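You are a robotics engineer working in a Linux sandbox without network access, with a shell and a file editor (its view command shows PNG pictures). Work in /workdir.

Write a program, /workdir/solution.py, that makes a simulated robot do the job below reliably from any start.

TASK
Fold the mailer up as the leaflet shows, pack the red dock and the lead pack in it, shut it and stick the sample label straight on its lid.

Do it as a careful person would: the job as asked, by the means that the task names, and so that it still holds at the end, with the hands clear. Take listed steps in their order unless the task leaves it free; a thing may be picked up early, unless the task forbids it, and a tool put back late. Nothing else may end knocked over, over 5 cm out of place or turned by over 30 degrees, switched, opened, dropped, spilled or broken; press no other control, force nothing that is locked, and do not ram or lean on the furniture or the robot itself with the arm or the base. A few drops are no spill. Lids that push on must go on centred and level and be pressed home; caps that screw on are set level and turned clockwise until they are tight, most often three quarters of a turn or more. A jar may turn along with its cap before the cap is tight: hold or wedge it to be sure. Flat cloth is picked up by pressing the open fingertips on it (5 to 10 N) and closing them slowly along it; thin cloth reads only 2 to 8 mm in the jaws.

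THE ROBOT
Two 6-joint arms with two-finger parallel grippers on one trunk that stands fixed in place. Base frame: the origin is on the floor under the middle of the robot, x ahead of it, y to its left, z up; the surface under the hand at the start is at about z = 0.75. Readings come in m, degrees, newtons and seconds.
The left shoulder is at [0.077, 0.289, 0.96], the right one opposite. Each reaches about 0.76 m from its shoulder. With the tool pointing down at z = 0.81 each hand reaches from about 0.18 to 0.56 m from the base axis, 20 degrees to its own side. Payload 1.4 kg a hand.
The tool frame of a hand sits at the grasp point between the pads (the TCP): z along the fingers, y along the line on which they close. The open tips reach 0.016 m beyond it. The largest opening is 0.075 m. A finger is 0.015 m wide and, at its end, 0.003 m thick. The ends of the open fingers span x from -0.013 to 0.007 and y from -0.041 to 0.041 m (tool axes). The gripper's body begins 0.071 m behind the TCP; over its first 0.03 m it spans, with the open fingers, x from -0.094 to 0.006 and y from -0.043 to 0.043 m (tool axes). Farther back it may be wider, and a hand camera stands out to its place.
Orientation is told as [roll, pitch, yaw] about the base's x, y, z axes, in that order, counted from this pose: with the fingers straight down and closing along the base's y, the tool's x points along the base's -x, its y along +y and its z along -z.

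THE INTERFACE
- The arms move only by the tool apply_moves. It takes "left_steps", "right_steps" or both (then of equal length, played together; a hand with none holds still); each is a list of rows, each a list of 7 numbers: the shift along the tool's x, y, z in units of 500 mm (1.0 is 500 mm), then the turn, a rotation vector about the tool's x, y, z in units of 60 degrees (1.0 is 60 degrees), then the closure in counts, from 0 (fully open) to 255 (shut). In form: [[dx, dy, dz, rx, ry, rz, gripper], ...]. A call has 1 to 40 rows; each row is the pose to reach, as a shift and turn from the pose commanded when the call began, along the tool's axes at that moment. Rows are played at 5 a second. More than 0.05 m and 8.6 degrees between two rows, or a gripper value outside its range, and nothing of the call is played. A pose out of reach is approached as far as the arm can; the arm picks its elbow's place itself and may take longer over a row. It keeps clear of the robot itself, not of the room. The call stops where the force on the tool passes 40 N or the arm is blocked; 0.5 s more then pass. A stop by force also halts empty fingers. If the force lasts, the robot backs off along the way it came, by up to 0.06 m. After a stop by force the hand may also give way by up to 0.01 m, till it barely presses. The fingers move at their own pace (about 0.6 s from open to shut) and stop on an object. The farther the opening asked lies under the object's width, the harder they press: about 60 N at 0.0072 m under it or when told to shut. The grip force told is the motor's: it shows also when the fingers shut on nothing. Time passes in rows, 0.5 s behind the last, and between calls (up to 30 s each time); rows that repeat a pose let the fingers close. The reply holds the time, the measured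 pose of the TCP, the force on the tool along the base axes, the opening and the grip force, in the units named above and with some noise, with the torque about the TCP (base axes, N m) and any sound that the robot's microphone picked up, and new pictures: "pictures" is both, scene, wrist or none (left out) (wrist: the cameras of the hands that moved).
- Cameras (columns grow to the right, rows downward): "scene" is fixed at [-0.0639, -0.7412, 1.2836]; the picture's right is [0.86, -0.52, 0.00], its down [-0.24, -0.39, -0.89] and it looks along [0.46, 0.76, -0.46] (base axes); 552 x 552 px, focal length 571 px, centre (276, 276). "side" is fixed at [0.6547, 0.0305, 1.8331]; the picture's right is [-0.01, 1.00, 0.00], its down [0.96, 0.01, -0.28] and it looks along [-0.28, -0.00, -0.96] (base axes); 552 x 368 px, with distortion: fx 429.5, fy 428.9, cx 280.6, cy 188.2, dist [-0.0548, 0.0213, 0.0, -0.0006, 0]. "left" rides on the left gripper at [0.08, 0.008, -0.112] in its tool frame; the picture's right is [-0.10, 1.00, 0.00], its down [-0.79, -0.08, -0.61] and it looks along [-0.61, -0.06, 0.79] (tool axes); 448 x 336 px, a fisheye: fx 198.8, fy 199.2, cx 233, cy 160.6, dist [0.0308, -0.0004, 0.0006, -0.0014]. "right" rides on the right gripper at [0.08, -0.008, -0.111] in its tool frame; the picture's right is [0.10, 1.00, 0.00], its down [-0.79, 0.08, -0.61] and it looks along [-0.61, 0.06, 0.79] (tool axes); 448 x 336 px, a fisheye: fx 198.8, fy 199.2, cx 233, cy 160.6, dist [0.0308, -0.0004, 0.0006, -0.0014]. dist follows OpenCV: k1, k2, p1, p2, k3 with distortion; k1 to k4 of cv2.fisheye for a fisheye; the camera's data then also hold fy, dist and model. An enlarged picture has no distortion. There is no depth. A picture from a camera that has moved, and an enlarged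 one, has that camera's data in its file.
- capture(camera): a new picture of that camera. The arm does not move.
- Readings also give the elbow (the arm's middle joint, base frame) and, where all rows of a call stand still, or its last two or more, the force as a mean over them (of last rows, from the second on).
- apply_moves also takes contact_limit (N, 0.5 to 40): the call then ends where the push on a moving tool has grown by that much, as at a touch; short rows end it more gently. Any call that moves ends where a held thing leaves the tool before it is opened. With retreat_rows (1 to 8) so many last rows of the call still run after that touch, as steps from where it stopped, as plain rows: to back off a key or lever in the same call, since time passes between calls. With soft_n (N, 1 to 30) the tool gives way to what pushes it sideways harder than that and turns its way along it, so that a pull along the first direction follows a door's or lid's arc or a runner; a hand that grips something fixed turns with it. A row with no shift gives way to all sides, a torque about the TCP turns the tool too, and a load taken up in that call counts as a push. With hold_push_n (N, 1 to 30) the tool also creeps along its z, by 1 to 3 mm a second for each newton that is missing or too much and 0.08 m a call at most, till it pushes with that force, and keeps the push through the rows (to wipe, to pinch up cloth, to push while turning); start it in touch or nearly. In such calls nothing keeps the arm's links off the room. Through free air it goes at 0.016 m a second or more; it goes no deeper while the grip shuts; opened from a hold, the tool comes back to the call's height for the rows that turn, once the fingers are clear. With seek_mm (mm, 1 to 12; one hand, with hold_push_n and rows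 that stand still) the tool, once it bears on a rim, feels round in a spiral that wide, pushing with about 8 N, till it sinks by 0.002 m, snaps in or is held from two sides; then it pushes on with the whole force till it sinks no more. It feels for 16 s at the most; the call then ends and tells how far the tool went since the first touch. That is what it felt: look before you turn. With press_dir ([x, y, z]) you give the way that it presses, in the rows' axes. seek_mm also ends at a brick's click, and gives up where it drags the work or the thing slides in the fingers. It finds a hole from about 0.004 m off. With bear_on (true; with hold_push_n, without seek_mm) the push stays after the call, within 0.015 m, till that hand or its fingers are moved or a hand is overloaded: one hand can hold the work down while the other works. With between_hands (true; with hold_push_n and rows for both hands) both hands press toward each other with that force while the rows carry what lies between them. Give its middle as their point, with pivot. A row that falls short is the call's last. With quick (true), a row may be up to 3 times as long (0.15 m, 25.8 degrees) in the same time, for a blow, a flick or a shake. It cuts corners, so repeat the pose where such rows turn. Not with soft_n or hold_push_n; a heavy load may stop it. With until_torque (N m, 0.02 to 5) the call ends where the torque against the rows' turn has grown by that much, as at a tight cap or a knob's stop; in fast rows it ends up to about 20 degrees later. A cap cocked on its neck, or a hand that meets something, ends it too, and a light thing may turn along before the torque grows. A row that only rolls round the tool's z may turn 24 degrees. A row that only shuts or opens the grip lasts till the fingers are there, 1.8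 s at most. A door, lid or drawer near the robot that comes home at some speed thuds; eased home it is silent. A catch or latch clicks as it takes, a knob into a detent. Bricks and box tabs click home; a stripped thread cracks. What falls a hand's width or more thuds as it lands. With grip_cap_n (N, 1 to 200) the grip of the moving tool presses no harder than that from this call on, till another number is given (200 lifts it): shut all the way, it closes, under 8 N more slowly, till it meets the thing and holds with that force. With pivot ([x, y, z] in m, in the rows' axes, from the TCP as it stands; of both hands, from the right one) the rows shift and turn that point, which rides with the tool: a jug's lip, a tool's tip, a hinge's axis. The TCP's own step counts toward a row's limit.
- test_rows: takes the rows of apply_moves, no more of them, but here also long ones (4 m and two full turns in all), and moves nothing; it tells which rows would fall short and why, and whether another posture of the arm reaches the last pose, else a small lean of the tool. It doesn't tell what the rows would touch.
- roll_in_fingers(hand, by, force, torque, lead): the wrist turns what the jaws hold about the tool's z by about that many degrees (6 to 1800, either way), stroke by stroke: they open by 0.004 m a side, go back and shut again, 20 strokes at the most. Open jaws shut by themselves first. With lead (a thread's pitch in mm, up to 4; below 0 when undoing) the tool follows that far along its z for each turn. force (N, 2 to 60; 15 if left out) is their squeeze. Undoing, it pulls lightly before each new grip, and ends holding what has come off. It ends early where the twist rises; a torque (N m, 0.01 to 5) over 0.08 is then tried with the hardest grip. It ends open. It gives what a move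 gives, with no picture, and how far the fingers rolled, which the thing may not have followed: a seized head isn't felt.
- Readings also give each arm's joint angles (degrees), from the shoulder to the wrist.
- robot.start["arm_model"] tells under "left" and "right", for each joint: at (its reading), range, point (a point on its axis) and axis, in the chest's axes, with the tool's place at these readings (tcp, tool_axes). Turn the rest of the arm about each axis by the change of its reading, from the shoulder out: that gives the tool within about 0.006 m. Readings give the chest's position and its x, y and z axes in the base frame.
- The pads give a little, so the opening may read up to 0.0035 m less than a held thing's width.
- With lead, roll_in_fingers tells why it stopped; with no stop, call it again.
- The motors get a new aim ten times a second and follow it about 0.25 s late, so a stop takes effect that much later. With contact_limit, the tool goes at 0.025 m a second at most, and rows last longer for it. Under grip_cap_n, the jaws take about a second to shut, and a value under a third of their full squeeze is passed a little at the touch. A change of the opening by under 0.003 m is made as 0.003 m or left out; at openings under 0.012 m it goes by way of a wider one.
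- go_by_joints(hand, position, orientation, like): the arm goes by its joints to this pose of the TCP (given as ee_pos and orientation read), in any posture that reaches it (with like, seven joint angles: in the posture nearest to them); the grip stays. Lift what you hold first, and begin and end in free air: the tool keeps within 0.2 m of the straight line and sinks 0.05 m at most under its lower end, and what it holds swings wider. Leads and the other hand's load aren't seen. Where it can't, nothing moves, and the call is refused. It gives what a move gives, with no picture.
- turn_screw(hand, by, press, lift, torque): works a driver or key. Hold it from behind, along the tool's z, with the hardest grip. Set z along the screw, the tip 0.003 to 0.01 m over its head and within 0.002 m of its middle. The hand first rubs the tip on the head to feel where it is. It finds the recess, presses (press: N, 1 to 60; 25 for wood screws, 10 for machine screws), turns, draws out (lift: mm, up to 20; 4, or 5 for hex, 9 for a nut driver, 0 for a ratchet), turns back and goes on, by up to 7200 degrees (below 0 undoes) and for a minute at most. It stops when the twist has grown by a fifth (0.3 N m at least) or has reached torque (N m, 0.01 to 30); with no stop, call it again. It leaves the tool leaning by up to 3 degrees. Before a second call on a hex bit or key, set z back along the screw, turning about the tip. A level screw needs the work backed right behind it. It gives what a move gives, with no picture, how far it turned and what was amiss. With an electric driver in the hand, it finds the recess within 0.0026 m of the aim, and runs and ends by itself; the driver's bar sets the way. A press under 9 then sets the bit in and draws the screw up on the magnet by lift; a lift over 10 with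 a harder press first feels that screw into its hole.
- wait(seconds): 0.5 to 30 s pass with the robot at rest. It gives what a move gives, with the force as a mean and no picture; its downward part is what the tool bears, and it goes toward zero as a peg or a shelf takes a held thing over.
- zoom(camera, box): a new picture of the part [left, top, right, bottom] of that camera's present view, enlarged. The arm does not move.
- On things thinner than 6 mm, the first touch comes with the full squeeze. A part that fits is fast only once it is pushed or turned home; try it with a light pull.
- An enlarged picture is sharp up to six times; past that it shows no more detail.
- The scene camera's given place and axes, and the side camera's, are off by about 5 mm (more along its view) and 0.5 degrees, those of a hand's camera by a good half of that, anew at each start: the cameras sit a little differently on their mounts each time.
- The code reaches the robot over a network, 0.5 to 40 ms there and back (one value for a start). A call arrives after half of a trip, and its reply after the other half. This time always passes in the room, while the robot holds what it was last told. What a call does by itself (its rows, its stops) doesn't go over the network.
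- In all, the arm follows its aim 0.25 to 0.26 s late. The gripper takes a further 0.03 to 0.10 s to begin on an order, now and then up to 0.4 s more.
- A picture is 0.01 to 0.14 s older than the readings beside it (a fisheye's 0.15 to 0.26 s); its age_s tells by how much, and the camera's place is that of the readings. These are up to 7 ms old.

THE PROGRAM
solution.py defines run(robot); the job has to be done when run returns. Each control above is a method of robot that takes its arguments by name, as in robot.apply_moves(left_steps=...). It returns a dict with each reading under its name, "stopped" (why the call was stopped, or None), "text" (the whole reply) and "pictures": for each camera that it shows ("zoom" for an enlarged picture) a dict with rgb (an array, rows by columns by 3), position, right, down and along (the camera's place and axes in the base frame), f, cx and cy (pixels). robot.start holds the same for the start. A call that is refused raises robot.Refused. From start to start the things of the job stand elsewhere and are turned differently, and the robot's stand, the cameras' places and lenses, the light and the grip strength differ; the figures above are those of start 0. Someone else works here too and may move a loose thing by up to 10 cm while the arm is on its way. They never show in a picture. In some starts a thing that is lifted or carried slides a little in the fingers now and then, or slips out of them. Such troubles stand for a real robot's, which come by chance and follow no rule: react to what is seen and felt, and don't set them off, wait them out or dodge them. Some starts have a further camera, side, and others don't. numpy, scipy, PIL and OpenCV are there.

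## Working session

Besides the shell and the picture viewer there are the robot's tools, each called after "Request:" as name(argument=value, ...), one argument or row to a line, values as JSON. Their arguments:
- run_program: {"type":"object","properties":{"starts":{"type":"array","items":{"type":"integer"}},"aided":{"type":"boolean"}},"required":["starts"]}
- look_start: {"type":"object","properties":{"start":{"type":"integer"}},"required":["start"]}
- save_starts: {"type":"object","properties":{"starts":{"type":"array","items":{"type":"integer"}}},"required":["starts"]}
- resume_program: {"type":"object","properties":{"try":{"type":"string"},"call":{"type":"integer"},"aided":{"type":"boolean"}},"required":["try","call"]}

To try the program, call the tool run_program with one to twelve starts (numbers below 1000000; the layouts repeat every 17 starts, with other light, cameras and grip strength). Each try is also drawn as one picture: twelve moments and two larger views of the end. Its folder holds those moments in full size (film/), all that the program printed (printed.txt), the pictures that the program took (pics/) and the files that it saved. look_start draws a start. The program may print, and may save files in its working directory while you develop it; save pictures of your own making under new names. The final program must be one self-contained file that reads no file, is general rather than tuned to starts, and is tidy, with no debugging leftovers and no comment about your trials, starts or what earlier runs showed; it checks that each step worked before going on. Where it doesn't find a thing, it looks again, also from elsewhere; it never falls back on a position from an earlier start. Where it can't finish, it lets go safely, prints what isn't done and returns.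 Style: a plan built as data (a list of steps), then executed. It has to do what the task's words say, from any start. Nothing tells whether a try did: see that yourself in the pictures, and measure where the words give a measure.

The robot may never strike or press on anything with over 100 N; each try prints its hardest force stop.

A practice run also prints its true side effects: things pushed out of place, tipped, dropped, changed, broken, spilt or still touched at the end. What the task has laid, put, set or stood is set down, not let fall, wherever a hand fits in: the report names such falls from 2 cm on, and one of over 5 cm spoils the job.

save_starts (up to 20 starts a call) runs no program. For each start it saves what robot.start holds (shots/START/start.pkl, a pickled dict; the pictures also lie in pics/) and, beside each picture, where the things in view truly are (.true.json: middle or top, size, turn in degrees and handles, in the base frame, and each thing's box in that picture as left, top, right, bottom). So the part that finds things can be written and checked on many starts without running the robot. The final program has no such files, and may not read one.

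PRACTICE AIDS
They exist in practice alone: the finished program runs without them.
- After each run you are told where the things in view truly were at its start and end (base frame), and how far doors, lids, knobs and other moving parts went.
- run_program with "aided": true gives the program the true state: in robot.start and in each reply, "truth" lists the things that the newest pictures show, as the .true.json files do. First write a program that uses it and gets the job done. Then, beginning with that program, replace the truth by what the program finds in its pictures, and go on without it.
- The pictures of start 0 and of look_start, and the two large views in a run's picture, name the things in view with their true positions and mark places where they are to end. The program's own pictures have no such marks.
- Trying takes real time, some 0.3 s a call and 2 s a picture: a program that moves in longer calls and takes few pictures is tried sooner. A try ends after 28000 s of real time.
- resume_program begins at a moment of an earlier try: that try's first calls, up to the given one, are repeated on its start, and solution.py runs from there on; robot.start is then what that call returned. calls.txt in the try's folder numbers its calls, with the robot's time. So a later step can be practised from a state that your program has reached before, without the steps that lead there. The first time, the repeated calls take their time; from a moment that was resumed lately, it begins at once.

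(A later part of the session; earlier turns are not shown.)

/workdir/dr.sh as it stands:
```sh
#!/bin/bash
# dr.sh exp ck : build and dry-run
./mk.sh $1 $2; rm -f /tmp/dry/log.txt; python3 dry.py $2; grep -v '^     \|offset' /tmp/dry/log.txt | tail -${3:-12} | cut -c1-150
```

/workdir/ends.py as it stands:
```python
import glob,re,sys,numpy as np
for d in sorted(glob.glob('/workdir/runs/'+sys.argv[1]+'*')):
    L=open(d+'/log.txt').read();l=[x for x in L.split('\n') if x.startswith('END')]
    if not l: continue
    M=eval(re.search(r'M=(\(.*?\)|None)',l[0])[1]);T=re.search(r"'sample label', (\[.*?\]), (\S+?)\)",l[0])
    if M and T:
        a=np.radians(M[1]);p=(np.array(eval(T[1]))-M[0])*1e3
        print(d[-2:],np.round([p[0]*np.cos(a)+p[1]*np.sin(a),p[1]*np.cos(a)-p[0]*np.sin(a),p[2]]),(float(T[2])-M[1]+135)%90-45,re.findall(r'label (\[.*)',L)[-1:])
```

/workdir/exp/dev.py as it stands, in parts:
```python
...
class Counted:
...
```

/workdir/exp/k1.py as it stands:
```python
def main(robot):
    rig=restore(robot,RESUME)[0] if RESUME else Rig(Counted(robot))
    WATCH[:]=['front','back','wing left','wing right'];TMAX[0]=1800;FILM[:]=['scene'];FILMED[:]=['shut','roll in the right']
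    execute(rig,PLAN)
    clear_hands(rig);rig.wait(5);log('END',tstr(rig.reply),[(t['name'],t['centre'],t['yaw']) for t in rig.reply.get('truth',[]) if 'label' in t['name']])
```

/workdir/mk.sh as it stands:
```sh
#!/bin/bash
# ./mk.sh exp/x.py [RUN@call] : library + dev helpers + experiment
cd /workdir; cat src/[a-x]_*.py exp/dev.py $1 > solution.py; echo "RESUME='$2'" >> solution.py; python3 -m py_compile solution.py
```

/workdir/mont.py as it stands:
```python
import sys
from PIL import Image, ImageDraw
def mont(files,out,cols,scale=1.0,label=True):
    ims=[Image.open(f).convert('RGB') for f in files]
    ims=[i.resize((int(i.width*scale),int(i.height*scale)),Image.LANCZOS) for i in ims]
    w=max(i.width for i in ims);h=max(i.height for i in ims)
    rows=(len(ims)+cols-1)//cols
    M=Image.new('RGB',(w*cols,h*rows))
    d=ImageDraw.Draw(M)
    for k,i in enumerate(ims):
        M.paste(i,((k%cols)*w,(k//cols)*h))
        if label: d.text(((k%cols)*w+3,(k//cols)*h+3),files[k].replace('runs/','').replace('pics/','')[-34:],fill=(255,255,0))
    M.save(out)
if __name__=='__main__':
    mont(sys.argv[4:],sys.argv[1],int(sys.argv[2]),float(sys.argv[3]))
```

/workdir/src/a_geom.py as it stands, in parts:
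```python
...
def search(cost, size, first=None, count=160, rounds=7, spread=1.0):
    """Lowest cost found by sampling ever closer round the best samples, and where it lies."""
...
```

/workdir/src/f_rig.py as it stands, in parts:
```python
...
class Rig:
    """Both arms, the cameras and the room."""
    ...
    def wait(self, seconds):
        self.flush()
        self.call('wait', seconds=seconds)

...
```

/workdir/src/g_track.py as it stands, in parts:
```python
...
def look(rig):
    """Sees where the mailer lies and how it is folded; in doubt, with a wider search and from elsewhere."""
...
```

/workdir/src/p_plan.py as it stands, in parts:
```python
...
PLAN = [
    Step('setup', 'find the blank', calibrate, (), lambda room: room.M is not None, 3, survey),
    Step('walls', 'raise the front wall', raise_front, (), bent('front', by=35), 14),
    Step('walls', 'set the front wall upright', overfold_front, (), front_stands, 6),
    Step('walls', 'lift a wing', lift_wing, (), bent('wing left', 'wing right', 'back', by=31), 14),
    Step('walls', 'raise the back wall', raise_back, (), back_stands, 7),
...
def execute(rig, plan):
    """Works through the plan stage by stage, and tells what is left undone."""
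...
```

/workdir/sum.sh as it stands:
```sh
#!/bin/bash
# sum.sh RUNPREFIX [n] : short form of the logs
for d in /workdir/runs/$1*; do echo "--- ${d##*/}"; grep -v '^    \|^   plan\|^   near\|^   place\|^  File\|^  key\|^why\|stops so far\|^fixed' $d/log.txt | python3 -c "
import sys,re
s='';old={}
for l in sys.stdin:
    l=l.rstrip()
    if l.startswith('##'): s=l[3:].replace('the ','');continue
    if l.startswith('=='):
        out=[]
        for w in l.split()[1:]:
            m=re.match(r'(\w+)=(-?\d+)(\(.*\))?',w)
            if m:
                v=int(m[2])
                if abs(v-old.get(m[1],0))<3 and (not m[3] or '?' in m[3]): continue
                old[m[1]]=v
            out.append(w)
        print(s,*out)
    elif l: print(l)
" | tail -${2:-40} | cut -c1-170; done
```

```bash
cd /workdir && cat src/l_label.py
```

```text
# ---------------------------------------------------------------- the label
LABEL, LABEL_SEAT, ON_FEEDER = tier(80, 60, 0)[[0, 1, 3, 2]], shift(mm(0, -20, 65.2)), shift(mm(0, 0, 75))
# A grasp of the label's end tells the camera's side, and how the fingers are turned on the label.
LABEL_GRASPS = [(camera, turn) for camera in (1, -1) for turn in (0, 15, -15, 30, -30)]


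def sharpened(view, outline):
    """Points round a light patch, each moved across its outline to where the light falls off most steeply."""
    n, steps = np.linspace(0, len(outline) - 1, 80).astype(int), np.linspace(-4, 4, 17)
    outward = unit((np.roll(outline, -4, 0) - np.roll(outline, 4, 0))[n, ::-1] * [-1, 1] + 1e-6)
    light = view.colours(outline[n, None] + steps[:, None] * outward[:, None]).sum(-1)
    fall = np.maximum(-np.gradient(light, axis=1), 1) ** 2
    return outline[n] + (fall @ steps / fall.sum(1))[:, None] * outward


def fit_label(clues, T, spread):
    """The label's pose near T, from its outline in the pictures, or None. spread tells how far it may be shifted (mm) and turned."""
    def placed(x):
        return T @ pose(rv(np.radians((x * spread)[3:])), (x * spread)[:3] / 1000)

    def misfit(x, view, rays):
        corners = apply(placed(x), LABEL) - view.T[:3, 3]
        sides, middle = unit(np.cross(corners, np.roll(corners, -1, 0))), corners.mean(0)
        return 1000 * norm(T[:3, 3] - view.T[:3, 3]) * (rays @ sides.T * -np.sign(sides @ middle)).max(1)

    def fit(seen):
        x = np.zeros(6)
        for loss in ('soft_l1', 'cauchy'):
            x = least_squares(lambda x: np.concatenate([0.3 * x] + [misfit(x, *s) for s in seen]), x, loss=loss, f_scale=0.5, max_nfev=15).x
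        return x
    seen = []
    for c in clues:
        expected, found = c.view.project(apply(T, LABEL)), [(0.55, None)]
        area = cv2.contourArea(np.float32(expected)) + 1
        for outline in outlines(c, sheets):
            if 0.6 < cv2.contourArea(outline) / area < 1.5 and norm(outline.mean(0) - expected.mean(0)) ** 2 < area:
                sight = c.view, c.view.rays(sharpened(c.view, outline)) @ c.view.T[:3, :3].T
                found.append((np.exp(-misfit(fit([sight]), *sight) ** 2).mean(), sight))
        log('   label fits', np.round(sorted(f[0] for f in found), 2))  # DEV
        seen += filter(None, [max(found, key=lambda f: f[0])[1]])
    if seen: log('   label', (fit(seen) * spread).round(1))  # DEV
    return placed(fit(seen)) if seen else None


def label_key(grasp, slope, x, z, opening=SHUT, **more):
    """The lower fingertip at x and z from the middle of the label's near end."""
    camera, turn = grasp
    axes = rot(EY, slope) @ rot(EZ, turn) @ pointing(EX, camera * EY)
    return key(mm(x - 40, 0, z), axes, opening, finger=-np.sign(axes[2, 1]), half=NO_PUSH, **more)


def peeling(arm, T, grasp, slope):
    """The lower finger gets under the label's free end and lifts it as the jaws shut; then the hand peels it off."""
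    wide, up = max(0.034, 0.019 / np.cos(np.radians(slope)) - 0.004), 1.5 * (slope > 50)

    def at(*place, **more):
        return label_key(grasp, slope, *place, folds=SHUT_LID, **more)
    lifting = [at(0, z, opening, back=-0.012, step=0.003) for z, opening in np.linspace([up, wide - 0.004], [6 + up, 0.02], 2 + (wide > 0.04))]
    parts = ([at(-6, -3, wide, back=0.038)], [at(-6, 2 * up - 3, wide, back=-0.012), lifting[0]],
             lifting[1:] + [at(11, 3, 0.008, step=0.003), at(13, 6, step=0.002), at(13, 6)]
             + [at(13 + 0.3 * h, 6 + h, step=0.004) for h in (12, 25, 40, 55, 85)], [at(38, 98)])
    return Stroke(arm, T, parts, ([2.5 * EY], ()), ('label', 'feeder'), reach=0.05)


def laying(arm, room, grasp):
    """The label's far end meets the lid first, and the hand swings down about it."""
    def at(angle, *opening, **more):
        x, _, z = rot(EY, angle) @ (-66.5 * EX)
        return label_key(grasp, 54, 78 + x, z, *opening, folds=SHUT_LID, **more)
    parts = ([at(62, moved=shift(0.025 * EZ))], [], [at(angle, step=0.004) for angle in (62, 48, 34, 20, 6)],
             [at(6, 0.012, moved=shift(mm(x, 0, z)), step=0.004) for x, z in ((0, 0), (0, 0), (-18, 1), (-34, 24), (-38, 38))])
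    return Stroke(arm, room.M @ LABEL_SEAT, parts, ([8 * EY], ()), ('lid',), sure=0.33)


def label_ways(rig):
    """For each grasp: what it costs to peel the label with it, the way to do so, the way to lay it, and the grasp."""
    room, T = rig.room, located(rig, 'label') @ ON_FEEDER
    arm, ways = nearest_arm(rig, T), []
    for grasp in LABEL_GRASPS:
        peels = {slope: peeling(arm, T, grasp, slope).choose(room) for slope in (42, 58, 70)}
        costs = {slope: peel.cost + max(grasp[1] / 55, -grasp[1] / 90) ** 2 + ((slope - 42) / 70) ** 2 for slope, peel in peels.items()}
        slope = min(costs, key=costs.get)
        peels[slope].slope = slope  # DEV
        ways.append((costs[slope], peels[slope], laying(arm, room, grasp).choose(room), grasp))
    return ways


def peel_label(rig):
    """The hand looks at the label from close by before it takes it."""
    room, (_, stroke, lay, grasp) = rig.room, min(label_ways(rig), key=lambda way: way[0] + way[2].cost)
    arm = stroke.arm
    if max(stroke.tight, lay.tight) > 0.9:
        forget(room, 'label')
        raise NoRoom('no hand gets the label onto the lid')
    log('   plan', arm.hand, grasp, stroke.slope, round(stroke.tight, 2), stroke.x.round(1))  # DEV
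    rig.clear_way(rig.other(arm), stroke.bodies())
    stroke.come(rig)
    clues = close_up(rig, arm, stroke.frame[:3, 3])
    stroke.frame = fit_label(clues, found_again(room, clues, 'label', room.places['label']) @ ON_FEEDER, (6, 6, 5, 1, 1, 5))
    if stroke.frame is None:
        raise Trouble('the label cannot be made out')
    stroke.meet(rig)
    rig.settle(arm, 0.002, 2)
    forget(room, 'label')
    try:
        stroke.work(rig)
    finally:
        arm.load, arm.load_line = ('label', grasp) if arm.width < 0.004 else None, None
    stroke.leave(rig)


def pinning(arm, room):
    """Ways to pin the label on the lid, while the fingers that laid it pull free of its glue."""
    spot, strokes = apply(LABEL_SEAT, mm(16, 0, 0)), []
    for lean, swing in ((0.8, 0), (0.8, 70), (0.8, -70), (0.3, 0)):
        def at(height, **more):
            return key(spot + height * EZ, at_ease(arm, room.M, spot, lean) @ rot(EZ, swing), folds=SHUT_LID, **more)
        parts = ([at(0.03, back=0.05), at(0.01)], [at(0, push=-1.5 * EZ, step=0.0016), at(0, push=-9 * EZ)], [], [at(0.01, step=0.004), at(0.03, back=0.05)])
        strokes.append(Stroke(arm, room.M, parts, (0.7 * ANY_WAY, ()), NAMES, [mm(7, 0, 0), mm(0, 8, 0)]))
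    return strokes


def stick_label(rig):
    room = rig.room
    if not carrier(rig, 'label'):
        peel_label(rig)
    arm = carrier(rig, 'label')
    stroke = laying(arm, room, arm.load[1]).choose(room)
    hold = best_of(pinning(rig.other(arm), room), room, Sweep(stroke.bodies()[:, stroke.leaves:]))
    log('   plan', arm.hand, round(stroke.tight, 2), stroke.x.round(1), round(hold.tight, 2), hold.x.round(1))  # DEV
    rig.clear_way(hold.arm, stroke.bodies())
    stroke.begin(rig)
    stroke.work(rig)
    arm.load = None
    with contextlib.suppress(Trouble):
        hold.begin(rig)
        rig.flush()
    snap(rig)  # DEV
    stroke.leave(rig)
    rig.flush()
    snap(rig)  # DEV
    hold.leave(rig)


def return_label(rig, arm):
    stroke = laying(arm, rig.room, arm.load[1])
    stroke.frame, stroke.touching = rig.room.places['feeder'] @ ON_FEEDER, ('feeder',)
    stroke.choose(rig.room).come(rig)
    stroke.work(rig)
    arm.load = None
    stroke.leave(rig)


def dabbing(arm, room):
    """The fingertips press the label down spot by spot, from its far end on."""
    axes, spots = at_ease(arm, room.M, np.zeros(3)), [apply(room.label, mm(x, y, 0)) for x in (30, 10, -10, -30) for y in (0, 20, -20)]
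    dabs = [key(spot + height * EZ, axes, push=-push * EZ, step=step)
            for spot in spots for height, push, step in ((0.009, 0, 0.01), (0, 1.5, 0.0016), (0, 4, 1), (0, 7, 1), (0, 7, 1), (0.009, 0, 0.004))]
    parts = [key(spots[0] + height * EZ, axes) for height in (0.06, 0.03)], dabs, [], [key(spots[-1] + 0.06 * EZ, axes, step=0.015)]
    return Stroke(arm, room.M, parts, (0.4 * ANY_WAY, ()), ('lid', 'tuck', 'front', 'back', 'wing left', 'wing right'), sure=0.33)


def press_label(rig):
    perform_alone(rig, [dabbing(arm, rig.room) for arm in rig.arms.values()])
    rig.flush()
    rig.room.pressed = True


def look_at_label(rig):
    room = rig.room
    look(rig)
    T = fit_label(look_down(rig, room.M, 0.065), room.M @ LABEL_SEAT, (15, 15, 2, 1, 3, 15))
    room.label = None if T is None else flat_pose(*(inv(room.M) @ T)[:2, 3], yaw_of(inv(room.M) @ T), LABEL_SEAT[2, 3])


def to_pack(rig):
    first, second = (packing(nearest_arm(rig, located(rig, name)), rig.room, name).choose(rig.room) for name in LOADS)
    return [first], [[second]]


def to_finish(rig):
    ways, later = label_ways(rig), copy.copy(rig.room)
    later.folds = {**later.folds, 'lid': 7}
    lays = [lay for cost, _, lay, _ in ways if cost < min(way[0] for way in ways) + 0.25]
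    return lays, [[shutting(arm, later, arm.s * EY) for arm in rig.arms.values()], pinning(rig.other(lays[0].arm), later)[::3]]


def place_mailer(rig, purpose):
    """While its front wall is still a handle, the mailer goes where it leaves room round the things and for the strokes of that purpose."""
    (strokes, also), room = purpose(rig), copy.copy(rig.room)
    room.things = {**room.things, **{name: block(T, 0.15, 0.11, -0.05, 0.15) for name, T in room.places.items() if name != 'tray'}}
    M, lowest, staying = best_place(room, strokes, min(stroke.tight for stroke in strokes), also, 2.2)
    if lowest < staying - 2.5:
        carry(rig, M)
    else:
        room.placed.add(purpose.__name__)
```

```bash
cd /workdir && ./dr.sh exp/k1.py 106_start129@638 22 | cut -c1-110
```

```text
dry ok, t=196 
## place the mailer for the label
   place 1.6 1.5 2.13 [0.383 0.021] -22
   plan left 0.0 [0.]
== @669 t53 q0.00/0 back=90 BEL=90 BER=90 front=90 FEL=90 FER=90 IL=90 IR=90 lid=-59 OL=90 OR=90 TL=90 TR=90 t
## place the mailer for the label
   place 1.6 1.5 0.0 [0.388 0.02 ] -19
== @674 t55 q0.00/0 back=90 BEL=90 BER=90 front=90 FEL=90 FER=90 IL=90 IR=90 lid=-59 OL=90 OR=90 TL=90 TR=90 t
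## stand the lid up
   plan right 0 0.3 [1.8 0.1 0.2 2.  0.6 0.4] 0.0 [0. 0. 0.]
== @687 t74 q0.00/0 back=90 BEL=90 BER=90 front=90 FEL=90 FER=90 IL=90 IR=90 lid=21 OL=90 OR=90 TL=90 TR=90 tu
## shut the lid
   plan left 0.06 [ 0.6 -0. ]
== @716 t98 q0.00/0 back=90 BEL=90 BER=90 front=90 FEL=90 FER=90 IL=90 IR=90 lid=90 OL=90 OR=90 TL=90 TR=90 tu
## stick the label on
   plan left (-1, -15) 70 0.09 [0.1]
   close [0. 0.] 0.0
   plan left 0.0 [0.] 0.07 [ 0.1  0.2  0.5  0.  -0.1]
== @741 t144 q0.00/0 back=90 BEL=90 BER=90 front=90 FEL=90 FER=90 IL=90 IR=90 lid=90 OL=90 OR=90 TL=90 TR=90 t
## press the label down
   plan left 0.0 [0. 0. 0.]
== @752 t191 q0.00/0 back=90 BEL=90 BER=90 front=90 FEL=90 FER=90 IL=90 IR=90 lid=90 OL=90 OR=90 TL=90 TR=90 t
END  M=None []
```

Request:
resume_program(
  try="106_start129",
  call=638,
  aided=true,
)

```text
start 129: the program ran to its end; ended at 1426 s after 162 calls; force stops 0; side effects: none; picture: runs/107_start129/film.png
truly, at the start (base frame, m): mailer middle [0.288, 0.114, 0.751], turned -62.0 degrees; red dock middle [0.484, -0.221, 0.778], turned 28.0 degrees; mailer inside top [0.291, 0.116, 0.752], turned -62.0 degrees; lead pack middle [0.445, -0.137, 0.764], turned 22.0 degrees; sample label middle [0.218, 0.475, 0.825], turned -91.0 degrees; mailer left lid wing middle [0.389, 0.277, 0.751], turned to 0.0 degrees (shut 90.0, open 0.0); mailer left back ear middle [0.312, 0.241, 0.751], turned to 0.0 degrees (shut 90.0, open 0.0); mailer right inner wall middle [0.373, -0.046, 0.751], turned to -0.0 degrees (shut 90.0, open 0.0); mailer right wall top middle [0.357, -0.016, 0.751], turned to -0.0 degrees (shut 90.0, open 0.0); mailer lid middle [0.434, 0.191, 0.751], turned to -0.0 degrees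 (shut 90.0, open 0.0); mailer back wall middle [0.361, 0.153, 0.751], turned to -0.0 degrees (shut 90.0, open 0.0); mailer right front ear middle [0.264, -0.013, 0.751], turned to -0.0 degrees (shut 90.0, open 0.0); mailer right outer wall middle [0.341, 0.014, 0.751], turned to -0.0 degrees (shut 90.0, open 0.0); mailer left outer wall middle [0.235, 0.214, 0.751], turned to -0.0 degrees (shut 90.0, open 0.0); mailer tuck flap middle [0.503, 0.228, 0.751], turned to -0.0 degrees (shut 90.0, open 0.0); mailer left wall top middle [0.219, 0.244, 0.751], turned to -0.0 degrees (shut 90.0, open 0.0)
truly, at the end (base frame, m): mailer middle [0.406, 0.18, 0.751], turned -89.0 degrees; red dock middle [0.399, 0.204, 0.776], turned 93.0 degrees; mailer inside top [0.41, 0.18, 0.752], turned -89.0 degrees; lead pack middle [0.413, 0.157, 0.762], turned 92.0 degrees; sample label middle [0.413, 0.164, 0.814], turned -90.0 degrees; mailer left wall top middle [0.404, 0.259, 0.815], turned to 94.8 degrees (shut 90.0, open 0.0); mailer left front ear middle [0.376, 0.258, 0.782], turned to 89.5 degrees (shut 90.0, open 0.0); mailer left lid wing middle [0.405, 0.249, 0.789], turned to 98.8 degrees (shut 90.0, open 0.0); mailer left outer wall middle [0.404, 0.261, 0.783], turned to 89.6 degrees (shut 90.0, open 0.0); mailer left inner wall middle [0.404, 0.256, 0.783], turned to 84.6 degrees (shut 90.0, open 0.0); mailer lid middle [0.406, 0.18, 0.813], turned to 91.5 degrees (shut 90.0, open 0.0); mailer front wall middle [0.355, 0.179, 0.783], turned to 89.4 degrees (shut 90.0, open 0.0); mailer tuck flap middle [0.357, 0.179, 0.782], turned to 88.1 degrees (shut 90.0, open 0.0); mailer left back ear middle [0.433, 0.259, 0.781], turned to 89.5 degrees (shut 90.0, open 0.0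); mailer right wall top middle [0.407, 0.101, 0.815], turned to 95.0 degrees (shut 90.0, open 0.0); mailer back wall middle [0.456, 0.181, 0.783], turned to 90.9 degrees (shut 90.0, open 0.0)
truly, parts that move: mailer left lid wing turns from 90 (shut) to 0 (open) degrees: 0 at the start, 0 to 167.3 on the way, 98.8 at the end; mailer left back ear turns from 90 (shut) to 0 (open) degrees: 0 at the start, -35.6 to 141.5 on the way, 89.5 at the end; mailer right inner wall turns from 90 (shut) to 0 (open) degrees: -0 at the start, -0 to 130.4 on the way, 84.3 at the end; mailer right wall top turns from 90 (shut) to 0 (open) degrees: -0 at the start, -1.7 to 96.2 on the way, 95 at the end; mailer lid turns from 90 (shut) to 0 (open) degrees: -0 at the start, -96.8 to 91.5 on the way, 91.5 at the end; mailer back wall turns from 90 (shut) to 0 (open) degrees: -0 at the start, -0 to 152.1 on the way, 90.9 at the end; mailer right front ear turns from 90 (shut) to 0 (open) degrees: -0 at the start, -14.3 to 151.3 on the way, 89.5 at the end; mailer right outer wall turns from 90 (shut) to 0 (open) degrees: -0 at the start, -0 to 90.7 on the way, 89.6 at the end
```

```bash
cd /workdir && ./sum.sh 107 30; python3 ends.py 107; grep -A14 "## stand the lid" runs/107_start129/log.txt | cut -c1-100; grep -h "^==" runs/106_start{90,111,127,130,134,70}/log.txt | python3 -c "
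import sys,re
prev=None
for l in sys.stdin:
    m=re.search(r' lid=(-?\d+)',l); lid=int(m[1]) if m else 0
    M=l.split(' M ')[-1].strip()
    if prev and 'tuck' in l and lid>-10 and prev[0]<80: print(prev,'->',lid,M)
    prev=(lid,M)
"
```

```text
--- 107_start129
crease left wing @654 t1141 q0.82/1 back=90 BEL=90 BER=90 front=90 FEL=90 FER=90 IL=90 IR=90(84) lid=-60 OL=90 OR=90 TL=90 TR=90(95) tuck=66 WL=98 WR=95 M 389 110 12
   find dock 0.9
   close [10.2 -6.3] -0.1
   load 38.6 22.5
   load 38.6 22.3
pack dock @673 t1169 q0.79/1 IR=90(84) TR=90(95) M 387 110 12
   find pack 3.0
   inside pack [  9.1 -18.2] 1.0
   find dock 0.4
   inside dock [-3.2 28.5] -177.8
place mailer for label @686 t1204 q0.78/1 IR=90(84) TR=90(95) M 378 172 1
place mailer for label @691 t1217 q0.79/1 IR=90(84) TR=90(95) M 377 172 1
stand lid up @708 t1246 q0.76/1 IL=90(84) IR=90(84) lid=9 TL=90(95) TR=90(95) M 375 172 1
shut lid @741 t1292 q0.84/1 IL=90(84) IR=90(84) lid=90 TL=90(95) TR=90(95) tuck=90 WL=90(99) WR=90(96) M 397 177 0
   find dock 3.8
   find label 1.1
   close [-1.1 -3.2] 0.0
   label fits [0.54 0.55 0.79 0.79 0.94 0.94 0.95]
   label fits [0.55 0.76 0.78 0.79 0.9  0.91 0.93]
   label [-0.1 -0.1  0.5  0.4  1.2  0.4]
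stick label on @778 t1358 q0.81/1 IL=90(84) IR=90(84) TL=90(95) TR=90(95) WL=90(99) WR=90(96) M 397 174 0
   label fits [0.15 0.55 0.55 0.98 0.98 0.98]
   label fits [0.14 0.41 0.55 0.57 0.63 1.   1.   1.   1.  ]
   label [12.1 11.2 -3.   0.6 -1.3 -0.1]
press label down @794 t1413 q0.79/1 IL=90(85) IR=90(84) TL=90(95) TR=90(95) WL=90(99) WR=90(96) M 397 176 0
   label fits [0.5  0.55 0.56 0.62 0.98 0.99]
   label fits [0.25 0.55 1.   1.   1.   1.   1.   1.  ]
   label [12.3  9.5 -3.6  0.4 -1.9 -0.2]
END back=91 BEL=90 front=89 FEL=90 IL=85 lid=92 OL=90 TL=95 TR=95 tuck=88 WL=99 M=([0.406, 0.18, 0.751], 1.0, 0) [('sample label', [0.413, 0.164, 0.814], -90.0)]
29 [  7. -16.  63.] -1.0 ['[12.3  9.5 -3.6  0.4 -1.9 -0.2]']
## stand the lid up
   plan right 0 0.25 [ 1.9 -0.4  0.   2.1 -0.2  0.4] 0.0 [-0.   0.1 -0. ]
   near 0.84 [-0.1 -5.3  4. ] [ 0.1 -0.6  0.4]
     3 @697 [ 3. -1.  5.] [0.] -38 [-41] 90/90/99/96 w 0 0
     4 @698 [ 3. -0.  8.] [0.1] -19 [-22] 90/90/99/96 w 0 0
     5 @699 [ 7. -1. 10.] [0.1] 2 [-3] 90/90/99/96 w 0 0
     6 @700 [ 3.  1. 12.] [-0.7] 22 [17] 90/90/99/96 w 0 0
     7 @701 [ 0. -0.  2.] [-1.4] 37 [36] 90/90/99/96 w 0 0
== @708 t1246 q0.76/1 back=90 BEL=90 BER=90 front=90 FEL=90 FER=90 IL=90(84) IR=90(84) lid=9 OL=90 O
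## shut the lid
   plan left 0.09 [ 0.8 -0.1]
   near 0.69 [-2.6 -2.   0.4] [-0.1  0.6 -0.2]
     3 @712 [ 5.  1. -1.] [] 11/100/-99 [9, 108] 90/91/99/96 w 52 52
     4 @714 [4. 1. 2.] [0. 0.] 12/111/-99 [9, 114] 90/90/99/96 w 36 36
     5 @716 [ 3.  1. -1.] [0.4 0.3] 25/110/-99 [24, 114] 90/90/99/96 w 39 38
(-58, '366 45 15') -> 8 367 46 15
(8, '367 46 15') -> 91 380 52 16
(-61, '341 20 6') -> 9 343 21 6
(9, '343 21 6') -> 91 359 24 7
(-55, '368 -14 -2') -> 9 369 -12 -2
(9, '369 -12 -2') -> 92 383 -12 -2
(-58, '359 -30 -3') -> 8 360 -28 -3
(8, '360 -28 -3') -> 91 378 -31 -4
(-61, '360 -76 7') -> 9 361 -74 6
(9, '361 -74 6') -> 91 375 -69 4
(-58, '364 -29 -1') -> 9 363 -28 -1
(9, '363 -28 -1') -> 92 377 -27 0
```

```bash
cd /workdir
cp -r src old/src_107; cat exp/t_map.py; python3 exp/t_map.py 081_start50@59; cat runs/081_start50/log.txt | cut -c1-170 | head -40
```

```text
exec(open('/workdir/exp/lib.py').read())
class R: start=shot(3)[0];Refused=Exception
def draw(room,extra=(),k=700):
    px=lambda p:np.int32(np.stack([(0.85-p[...,1])*k,(0.95-p[...,0])*k],-1))
    X,Y=np.meshgrid(0.95-np.arange(int(1.05*k))/k,0.85-np.arange(int(1.3*k))/k,indexing='ij')
    P=np.stack([X,Y,0*X+0.76],-1);f=room.free_bench(P);im=np.full((*X.shape,3),255,np.uint8);im[f>0]=(170,200,255)
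    for n,s in {**room.things,'trunk':BODY['trunk']}.items(): im[slab_distances(s[None],P)[0]<0]=(120,120,120) if n=='trunk' else (0,160,0)
    for M,col in [(room.M,(160,80,0)),*[(m,(255,0,0)) for m in extra]]:
        for n,T in panel_poses(M,room.folds).items(): cv2.polylines(im,[px(apply(T,PANELS[n][3]))],True,col,1)
    for s in (1,-1):
        for r in (.47,.61,.73): cv2.circle(im,tuple(map(int,px(np.array([.06,.3*s])))),int(r*k),(200,0,200) if s<0 else (0,150,150),1)
    return im
if __name__=='__main__':
    rig,_=restore(R,sys.argv[1]);save('/workdir/v/m',draw(rig.room));print({n:((T[:2,3]*1e3).round(),round(yaw_of(T))) for n,T in rig.room.places.items()})
{'dock': (array([658., 215.]), 145)}
## find the blank
blank 0.79
   ! 20 right hand out of reach, approached as far as the arm can: row 2 (row 2: the arm would meet the robot's body; short by 0.02 m and 7.0 degrees)
TROUBLE a move fell short: out of reach
## find the blank
blank 0.79
cal 7 2 4.377827030907955 [np.int64(0), np.int64(0)]
fixed True
fixed True
   find tray 3.8
   find pack 3.8
   find dock 1.9
   find label 3.8
## raise the front wall
   plan right 2 1.61 [ 2.4  0.5  1.   0.2 -3.1] 0.05 [0.6 1.4 0.  0.6 0.5]
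why right [ 2.4  0.5  1.   0.2 -3.1]
  key 0 room 0.0  strain 0.7 [ 66.  53.  75.  34.  71. 126.] other 0.0
  key 1 room 1.0 ball40@[-107.  -27.  169.] strain 0.9 [ 67.  60.  71.  31.  72. 127.] other 0.0
  key 2 room 1.0 ball40@[-107.  -27.  161.] strain 0.9 [ 67.  61.  71.  30.  72. 127.] other 0.0
  key 3 room 0.6 ball40@[-99. -27. 161.] strain 0.9 [ 67.  62.  68.  32.  72. 127.] other 0.1
  key 4 room 0.6 ball40@[-99. -27. 168.] strain 0.9 [ 67.  62.  68.  33.  72. 127.] other 0.0
  key 5 room 0.5 ball40@[-98. -27. 176.] strain 1.0 [ 67.  61.  67.  35.  72. 127.] other 0.0
  key 6 room 0.3  strain 1.0 [ 67.  61.  66.  36.  72. 126.] other 0.0
  key 7 room 0.0  strain 1.0 [ 66.  61.  63.  39.  70. 126.] other 0.1
  key 8 room 1.0 ball40@[-107.  -28.  163.] strain 0.9 [ 67.  61.  71.  31.  70. 127.] other 0.0
  key 9 room 0.1  strain 0.8 [ 66.  55.  75.  33.  70. 126.] other 0.0
why left [0.6 1.4 0.  0.6 0.5]
   plan left 0 0.0 [0. 0. 0. 0. 0.] 2.6 [ 0.1 -3.7  0.6 -2.4 -0.9]
why left [0. 0. 0. 0. 0.]
why right [ 0.1 -3.7  0.6 -2.4 -0.9]
  key 0 room 0.6 ball40@[   2. -205.   28.] strain 0.0  other 0.0
  key 1 room 2.2 ball40@[  33. -176.    4.] strain 2.3 [ 66. 100.   7.   7.  82. -38.] other 0.0
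  key 2 room 2.4 ball40@[  31. -176.    2.] strain 2.6 [ 66. 102.   4.   9.  82. -38.] other 0.0
  key 3 room 2.4 ball40@[  31. -176.    2.] strain 2.6 [ 66. 102.   4.   9.  82. -38.] other 0.0
  key 4 room 2.4 ball40@[  31. -176.    2.] strain 2.6 [ 66. 102.   4.   9.  82. -38.] other 0.0
  key 5 room 2.4 ball40@[  31. -176.    2.] strain 2.6 [ 66. 102.   4.   9.  82. -38.] other 0.0
  key 6 room 2.4 ball40@[  31. -176.    2.] strain 2.6 [ 66. 102.   4.   9.  82. -38.] other 0.0
  key 7 room 0.6 ball40@[   2. -205.   28.] strain 0.0  other 0.0
TROUBLE there is no room for both hands
== @59 t87 q0.57/1  M 251 360 34
```

View /workdir/v/m.png

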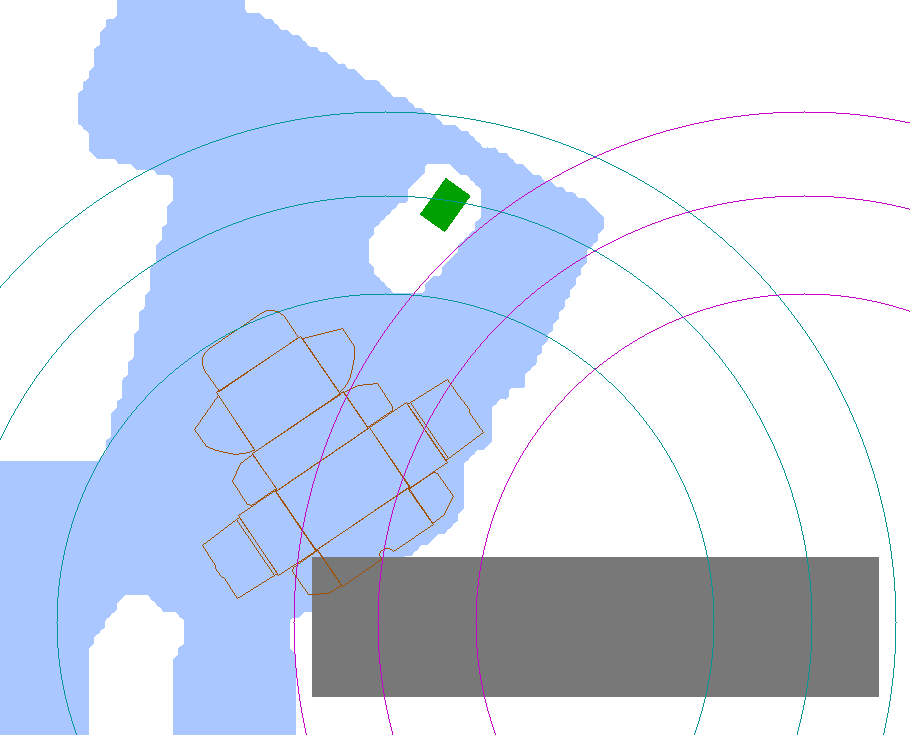

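```bash
cd /workdir && ls shots/16/pics; rm -f v/a.png; python3 mont.py v/a.png 2 1.3 shots/16/pics/*scene.png shots/16/pics/*side.png shots/16/pics/*left.png 2>&1 | tail -1
```

```text
000_left.json
000_left.png
000_left.true.json
000_right.json
000_right.png
000_right.true.json
000_scene.json
000_scene.png
000_scene.true.json
000_side.json
000_side.png
000_side.true.json
```

View /workdir/v/a.png

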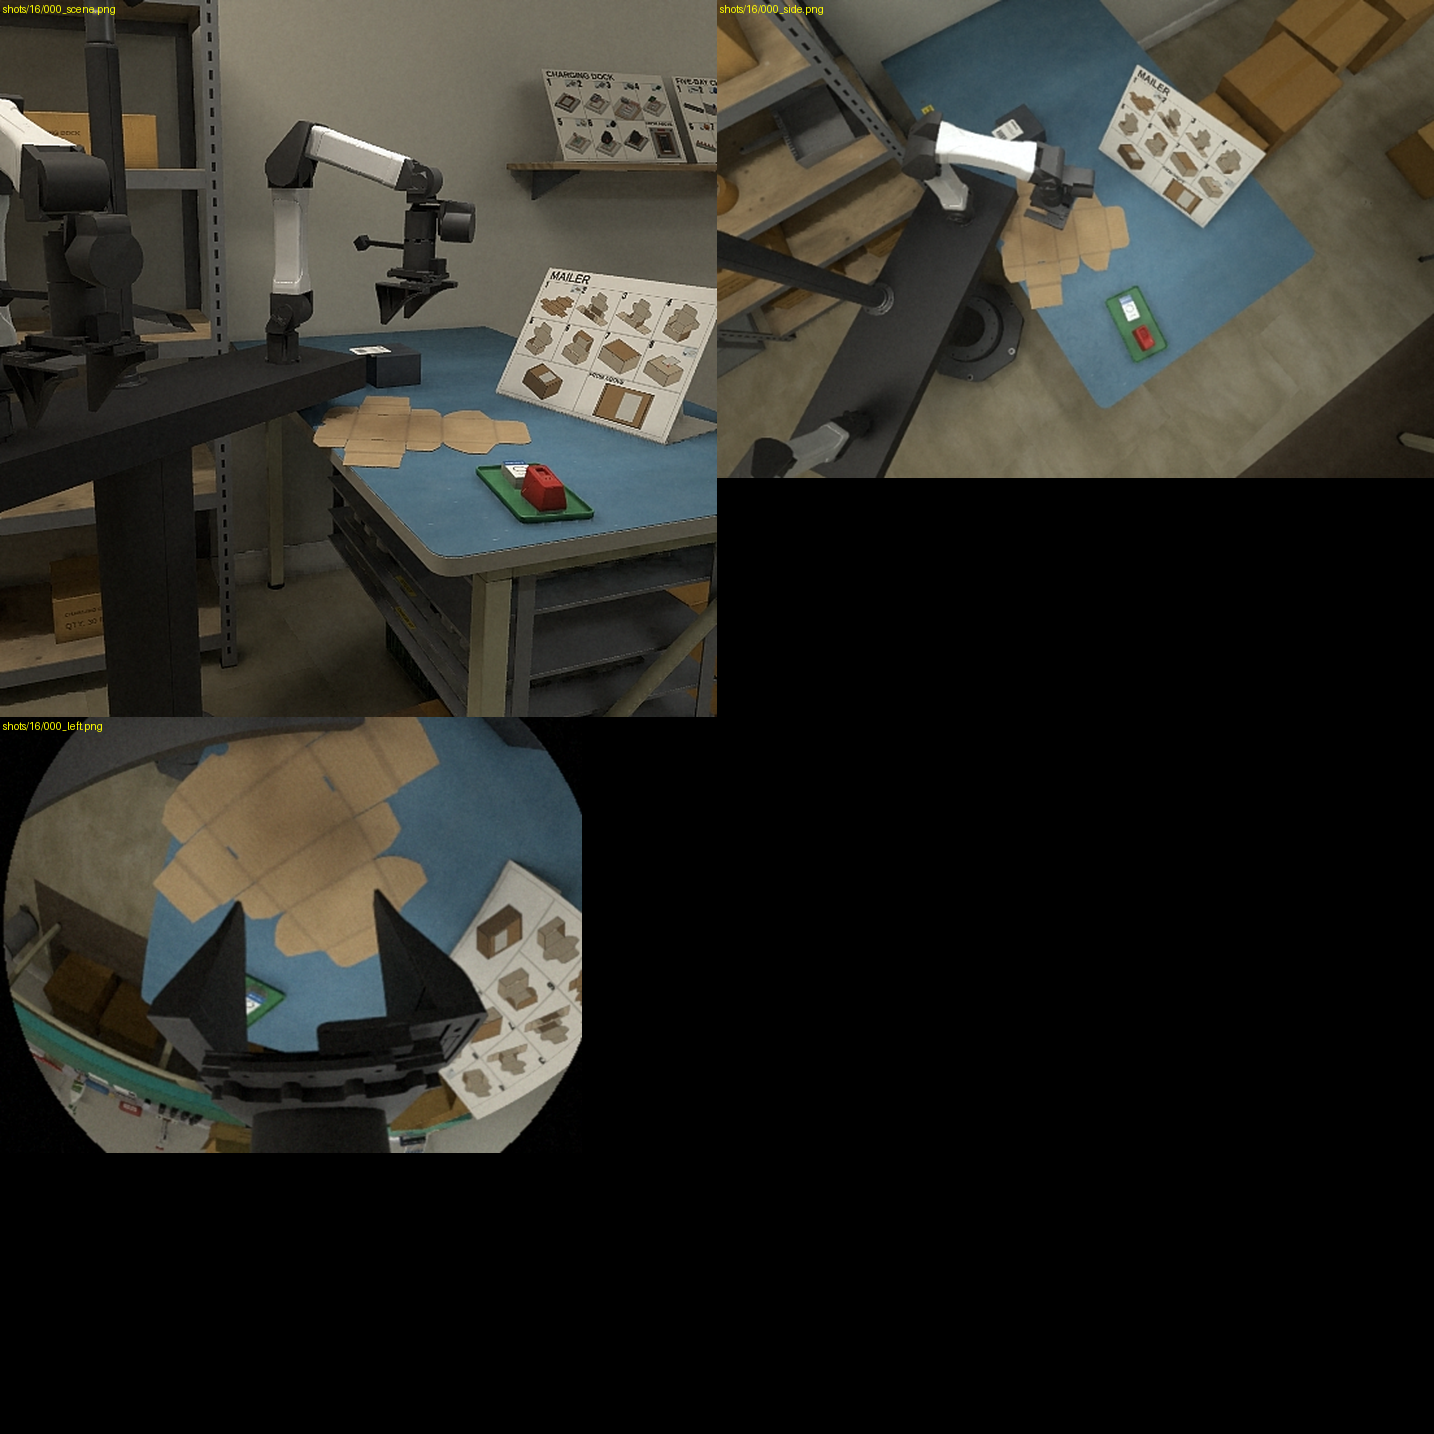

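```bash
cd /workdir && ls shots | tr '\n' ' '; python3 - <<'E'
import json,glob,os
for i in sorted(map(int,os.listdir('shots'))):
    if i%17==16:
        T={t['name']:t for f in glob.glob('/workdir/shots/%d/pics/*.true.json'%i) for t in json.load(open(f))['things']}
        print(i,{k:(v['centre'],v.get('yaw'),v.get('size')) for k,v in T.items() if not k.startswith('mailer ')})
E
sed -n '/^def bench_map/,$p' src/g_zsurvey.py; grep -n "^def " src/g_zsurvey.py
```

```text
0 1 10 1006 101 11 12 13 14 15 16 17 18 19 2 20 2007 202 21 22 3 30008 303 33 4 40009 404 5 50 500010 505 6 600011 7 700012 8 9 16 {'mailer': ([0.261, 0.347, 0.751], -59.0, [0.161, 0.102, 0.002]), 'red dock': ([0.66, 0.186, 0.778], 50.0, [0.044, 0.066, 0.048]), 'lead pack': ([0.591, 0.249, 0.764], 44.0, [0.036, 0.07, 0.02]), 'sample label': ([0.047, 0.607, 0.825], -32.0, [0.06, 0.08, 0.0])}
33 {'mailer': ([0.261, 0.347, 0.751], -59.0, [0.161, 0.102, 0.002]), 'red dock': ([0.66, 0.186, 0.778], 50.0, [0.044, 0.066, 0.048]), 'lead pack': ([0.591, 0.249, 0.764], 44.0, [0.036, 0.07, 0.02]), 'sample label': ([0.047, 0.607, 0.825], -32.0, [0.06, 0.08, 0.0])}
50 {'mailer': ([0.261, 0.347, 0.751], -59.0, [0.161, 0.102, 0.002]), 'red dock': ([0.66, 0.186, 0.778], 50.0, [0.044, 0.066, 0.048]), 'lead pack': ([0.591, 0.249, 0.764], 44.0, [0.036, 0.07, 0.02]), 'sample label': ([0.047, 0.607, 0.825], -32.0, [0.06, 0.08, 0.0])}
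101 {'mailer': ([0.261, 0.347, 0.751], -59.0, [0.161, 0.102, 0.002]), 'red dock': ([0.66, 0.186, 0.778], 50.0, [0.044, 0.066, 0.048]), 'lead pack': ([0.591, 0.249, 0.764], 44.0, [0.036, 0.07, 0.02]), 'sample label': ([0.047, 0.607, 0.825], -32.0, [0.06, 0.08, 0.0])}
3:def tier(length, width, z):
7:def reds(view):
11:def whites(view):
16:def sheets(view):
26:def tint(view, T, xs, ys, z):
30:def too_brown(view, T):
36:def lacks_stripe(view, T):
42:def off_feeder(view, T):
56:def outlines(clue, masks):
64:def fit_outline(view, outline, corners):
93:def find_thing(clues, name):
107:def note_thing(room, name, T):
117:def map_bench(room, clues):
130:def overview(rig, swing=0):
143:def survey(rig):
157:def close_up(rig, arm, point, radius=0.07):
166:def look_down(rig, T, height, radius=0.065):
177:def located(rig, name):
191:def forget(room, name):
196:def found_again(room, clues, name, expected):
209:def nearest_arm(rig, T):
```

```bash
cd /workdir && sed -n 105,212p src/g_zsurvey.py; cat > exp/u0.py <<'E'
def main(robot):
    rig=Rig(Counted(robot))
    execute(rig,PLAN[:1]);rig.wait(0.5);look(rig)
E
./mk.sh exp/u0.py
```

```text
def note_thing(room, name, T):
    """The arms keep off the room beside the robot that lies farther out than the feeder: it is not looked at."""
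    room.places[name] = T
    length, width, height = SHAPES[name].max(0)
    room.things[name] = block(T, 2 * length + 0.004, 2 * width + 0.004, -0.05, height + 0.003)
    if name == 'label':
        room.places['feeder'], room.things['feeder'] = T, block(T @ shift(mm(43, 0, 0)), 0.118, 0.12, -0.05, 0.075)
        room.unseen = block(shift([T[0, 3] - 0.65, max(T[1, 3] + 0.12, 0.375) + 0.5, 0]), 1, 1, 0, 2)


def map_bench(room, clues):
    """How far each spot of the bench lies from its edge and from all that stands on it."""
    grid = BENCH_CORNER + BENCH_CELL * np.stack(np.meshgrid(np.arange(120), np.arange(200), [0], indexing='ij'), -1)[:, :, 0]
    _, bench, clear, *_ = np.stack([c.at(c.view.project(grid)) for c in clues], 1)
    under = slab_distances(PANEL_SLABS @ inv(all_poses(room.M, room.folds)), grid).min(0) < 0.012
    free = cv2.morphologyEx(np.uint8((bench * clear).any(0) | under), cv2.MORPH_OPEN, np.ones((3, 3)))
    labels = cv2.connectedComponents(free)[1]
    free, within = labels == np.median(labels[under]), np.zeros_like(free)
    cv2.fillConvexPoly(within, cv2.convexHull(np.argwhere(free.T)), 1)
    free = cv2.morphologyEx(within & (free | ~clear.any(0)), cv2.MORPH_CLOSE, np.ones((5, 5)))
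    room.bench = BENCH_CELL * (cv2.distanceTransform(free, cv2.DIST_L2, 3) - cv2.distanceTransform(1 - free, cv2.DIST_L2, 3))


def overview(rig, swing=0):
    """Pictures of the whole bench from both raised hands and from the fixed cameras."""
    for arm in rig.arms.values():
        with contextlib.suppress(Trouble):
            rig.travel(arm, home_pose(arm) @ pose(rot(EZ, swing * arm.s), np.zeros(3)), None if arm.load else OPEN)
            rig.calm(arm)
    views = [rig.hand_view(arm) for arm in rig.arms.values()]
    for camera, known in rig.fixed.items():
        views.append(View(rig.call('capture', camera=camera)['pictures'][camera]))
        views[-1].T = known.T
    return [clues_of(rig, view) for view in views]


def survey(rig):
    if rig.room.M is None:
        return
    room, clues = rig.room, overview(rig, 25) + overview(rig, -15)
    tray, score = find_flat([c.view for c in clues], TRAY_MASK, 0.008, is_green, lambda rgb: is_card(rgb) | is_bench(rgb))
    if score > 0.35:
        note_thing(room, 'tray', tray)
    for name in LOOKS:
        if name not in room.packed and (T := find_thing(clues, name)) is not None:
            note_thing(room, name, T)
    if room.bench is None:
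        map_bench(room, clues)


def close_up(rig, arm, point, radius=0.07):
    """A hand's picture, whole and enlarged round a point."""
    rig.calm(arm)
    whole = rig.hand_view(arm)
    clues = [clues_of(rig, view) for view in (whole, rig.hand_view(arm, box_round(whole, point, radius)))]
    dump(rig, 'close', clues, truth=rig.reply.get('truth'))  # DEV
    return clues


def look_down(rig, T, height, radius=0.065):
    """Close pictures from above of what stands at T and is so high."""
    arm = nearest_arm(rig, T)
    arm = rig.other(arm) if arm.load else arm
    if not rig.other(arm).load and (above := rig.free_pose(arm, T @ pose(DOWN, mm(20, 0, 190)))) is not None:
        with contextlib.suppress(Trouble):
            rig.clear_way(rig.other(arm), arm.bodies(above, OPEN, NO_PUSH))
            rig.travel(arm, above)
    return close_up(rig, arm, apply(T, height * EZ), radius)


def located(rig, name):
    """Where a thing is. If that is not known, the hands look round anew, then closely at the tray and all over the bench."""
    room = rig.room
    if name not in room.places:
        survey(rig)
    spots = [room.places['tray'][:2, 3]] if name in LOADS and 'tray' in room.places else []
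    for x, y in spots + [(x, y) for y in (-0.42, -0.25, -0.08, 0.08, 0.25, 0.42) for x in (0.32, 0.48)]:
        if name not in room.places and (T := find_thing(look_down(rig, flat_pose(x, y, 0), 0.02, 0.11), name)) is not None:
            note_thing(room, name, T)
    if name not in room.places:
        raise Trouble('the %s is not to be seen' % name)
    return room.places[name]


def forget(room, name):
    room.places.pop(name, None)
    room.things.pop(name, None)


def found_again(room, clues, name, expected):
    """A thing's exact place in close pictures, if that is about where it was expected."""
    if (T := find_thing(clues, name)) is None:
        forget(room, name)
        raise Trouble('the %s is gone' % name)
    T = T @ flat_pose(0, 0, 180 * (T[:3, 0] @ expected[:3, 0] < 0), 0)
    log('   close', ((inv(expected) @ T)[:2, 3] * 1e3).round(1), yaw_of(inv(expected) @ T).round(1))  # DEV
    note_thing(room, name, T)
    if max(np.divide(gap(T, expected), (0.02, 20))) > 1:
        raise Trouble('the %s is not where it was' % name)
    return T


def nearest_arm(rig, T):
    return min(rig.arms.values(), key=lambda arm: norm(T[:3, 3] - CHAIN[arm.hand][0][0]))
```

Request:
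run_program(
  starts=[67],
  aided=true,
)

```text
start 67: the program ran to its end; ended at 77 s after 55 calls; force stops 0; side effects: none; picture: runs/108_start67/film.png
truly, at the start (base frame, m): mailer middle [0.261, 0.347, 0.751], turned -59.0 degrees; red dock middle [0.66, 0.186, 0.778], turned 50.0 degrees; mailer inside top [0.264, 0.349, 0.752], turned -59.0 degrees; lead pack middle [0.591, 0.249, 0.764], turned 44.0 degrees; sample label middle [0.047, 0.607, 0.825], turned -32.0 degrees; mailer left back ear middle [0.279, 0.475, 0.751], turned to 0.0 degrees (shut 90.0, open 0.0); mailer back wall middle [0.332, 0.389, 0.751], turned to -0.0 degrees (shut 90.0, open 0.0); mailer left outer wall middle [0.203, 0.444, 0.751], turned to -0.0 degrees (shut 90.0, open 0.0); mailer left wall top middle [0.186, 0.473, 0.751], turned to -0.0 degrees (shut 90.0, open 0.0); mailer left lid wing middle [0.354, 0.514, 0.751], turned to 0.0 degrees (shut 90.0, open 0.0); mailer lid middle [0.403, 0.431, 0.751], turned to -0.0 degrees (shut 90.0, open 0.0); mailer left inner wall middle [0.168, 0.502, 0.751], turned to -0.0 degrees (shut 90.0, open 0.0); mailer left front ear middle [0.14, 0.391, 0.751], turned to -0.0 degrees (shut 90.0, open 0.0); mailer front wall middle [0.19, 0.304, 0.751], turned to 0.0 degrees (shut 90.0, open 0.0); mailer right back ear middle [0.383, 0.302, 0.751], turned to 0.0 degrees (shut 90.0, open 0.0); mailer right outer wall middle [0.319, 0.25, 0.751], turned to -0.0 degrees (shut 90.0, open 0.0)
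truly, at the end (base frame, m): mailer middle [0.261, 0.347, 0.751], turned -59.0 degrees; red dock middle [0.66, 0.186, 0.778], turned 50.0 degrees; mailer inside top [0.264, 0.349, 0.752], turned -59.0 degrees; lead pack middle [0.591, 0.249, 0.764], turned 44.0 degrees; sample label middle [0.047, 0.607, 0.825], turned -32.0 degrees; mailer front wall middle [0.19, 0.304, 0.751], turned to 0.0 degrees (shut 90.0, open 0.0); mailer right front ear middle [0.243, 0.218, 0.751], turned to -0.0 degrees (shut 90.0, open 0.0); mailer right outer wall middle [0.319, 0.25, 0.751], turned to -0.0 degrees (shut 90.0, open 0.0); mailer right wall top middle [0.337, 0.22, 0.751], turned to -0.0 degrees (shut 90.0, open 0.0); mailer left front ear middle [0.14, 0.391, 0.751], turned to -0.0 degrees (shut 90.0, open 0.0); mailer back wall middle [0.332, 0.389, 0.751], turned to -0.0 degrees (shut 90.0, open 0.0); mailer left outer wall middle [0.203, 0.444, 0.751], turned to -0.0 degrees (shut 90.0, open 0.0); mailer right inner wall middle [0.354, 0.191, 0.751], turned to -0.0 degrees (shut 90.0, open 0.0); mailer right back ear middle [0.383, 0.302, 0.751], turned to 0.0 degrees (shut 90.0, open 0.0); mailer left wall top middle [0.186, 0.473, 0.751], turned to -0.0 degrees (shut 90.0, open 0.0); mailer left back ear middle [0.279, 0.475, 0.751], turned to 0.0 degrees (shut 90.0, open 0.0)
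truly, parts that move: mailer left back ear turns from 90 (shut) to 0 (open) degrees: 0 at the start, 0 to 0 on the way, 0 at the end; mailer back wall turns from 90 (shut) to 0 (open) degrees: -0 at the start, -0 to -0 on the way, -0 at the end; mailer left outer wall turns from 90 (shut) to 0 (open) degrees: -0 at the start, -0 to -0 on the way, -0 at the end; mailer left wall top turns from 90 (shut) to 0 (open) degrees: -0 at the start, -0 to -0 on the way, -0 at the end; mailer left lid wing turns from 90 (shut) to 0 (open) degrees: 0 at the start, 0 to 0 on the way, 0 at the end; mailer lid turns from 90 (shut) to 0 (open) degrees: -0 at the start, -0 to -0 on the way, -0 at the end; mailer left inner wall turns from 90 (shut) to 0 (open) degrees: -0 at the start, -0 to -0 on the way, -0 at the end; mailer left front ear turns from 90 (shut) to 0 (open) degrees: -0 at the start, -0 to -0 on the way, -0 at the end
While trying to find the blank: a move fell short: out of reach.
While trying to find the blank: no way for the right hand to [0.22 0.33 0.8 ].
While trying to find the blank: a move fell short: out of reach.
Stopped: no try to find the blank worked. Not done: find the blank.
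```

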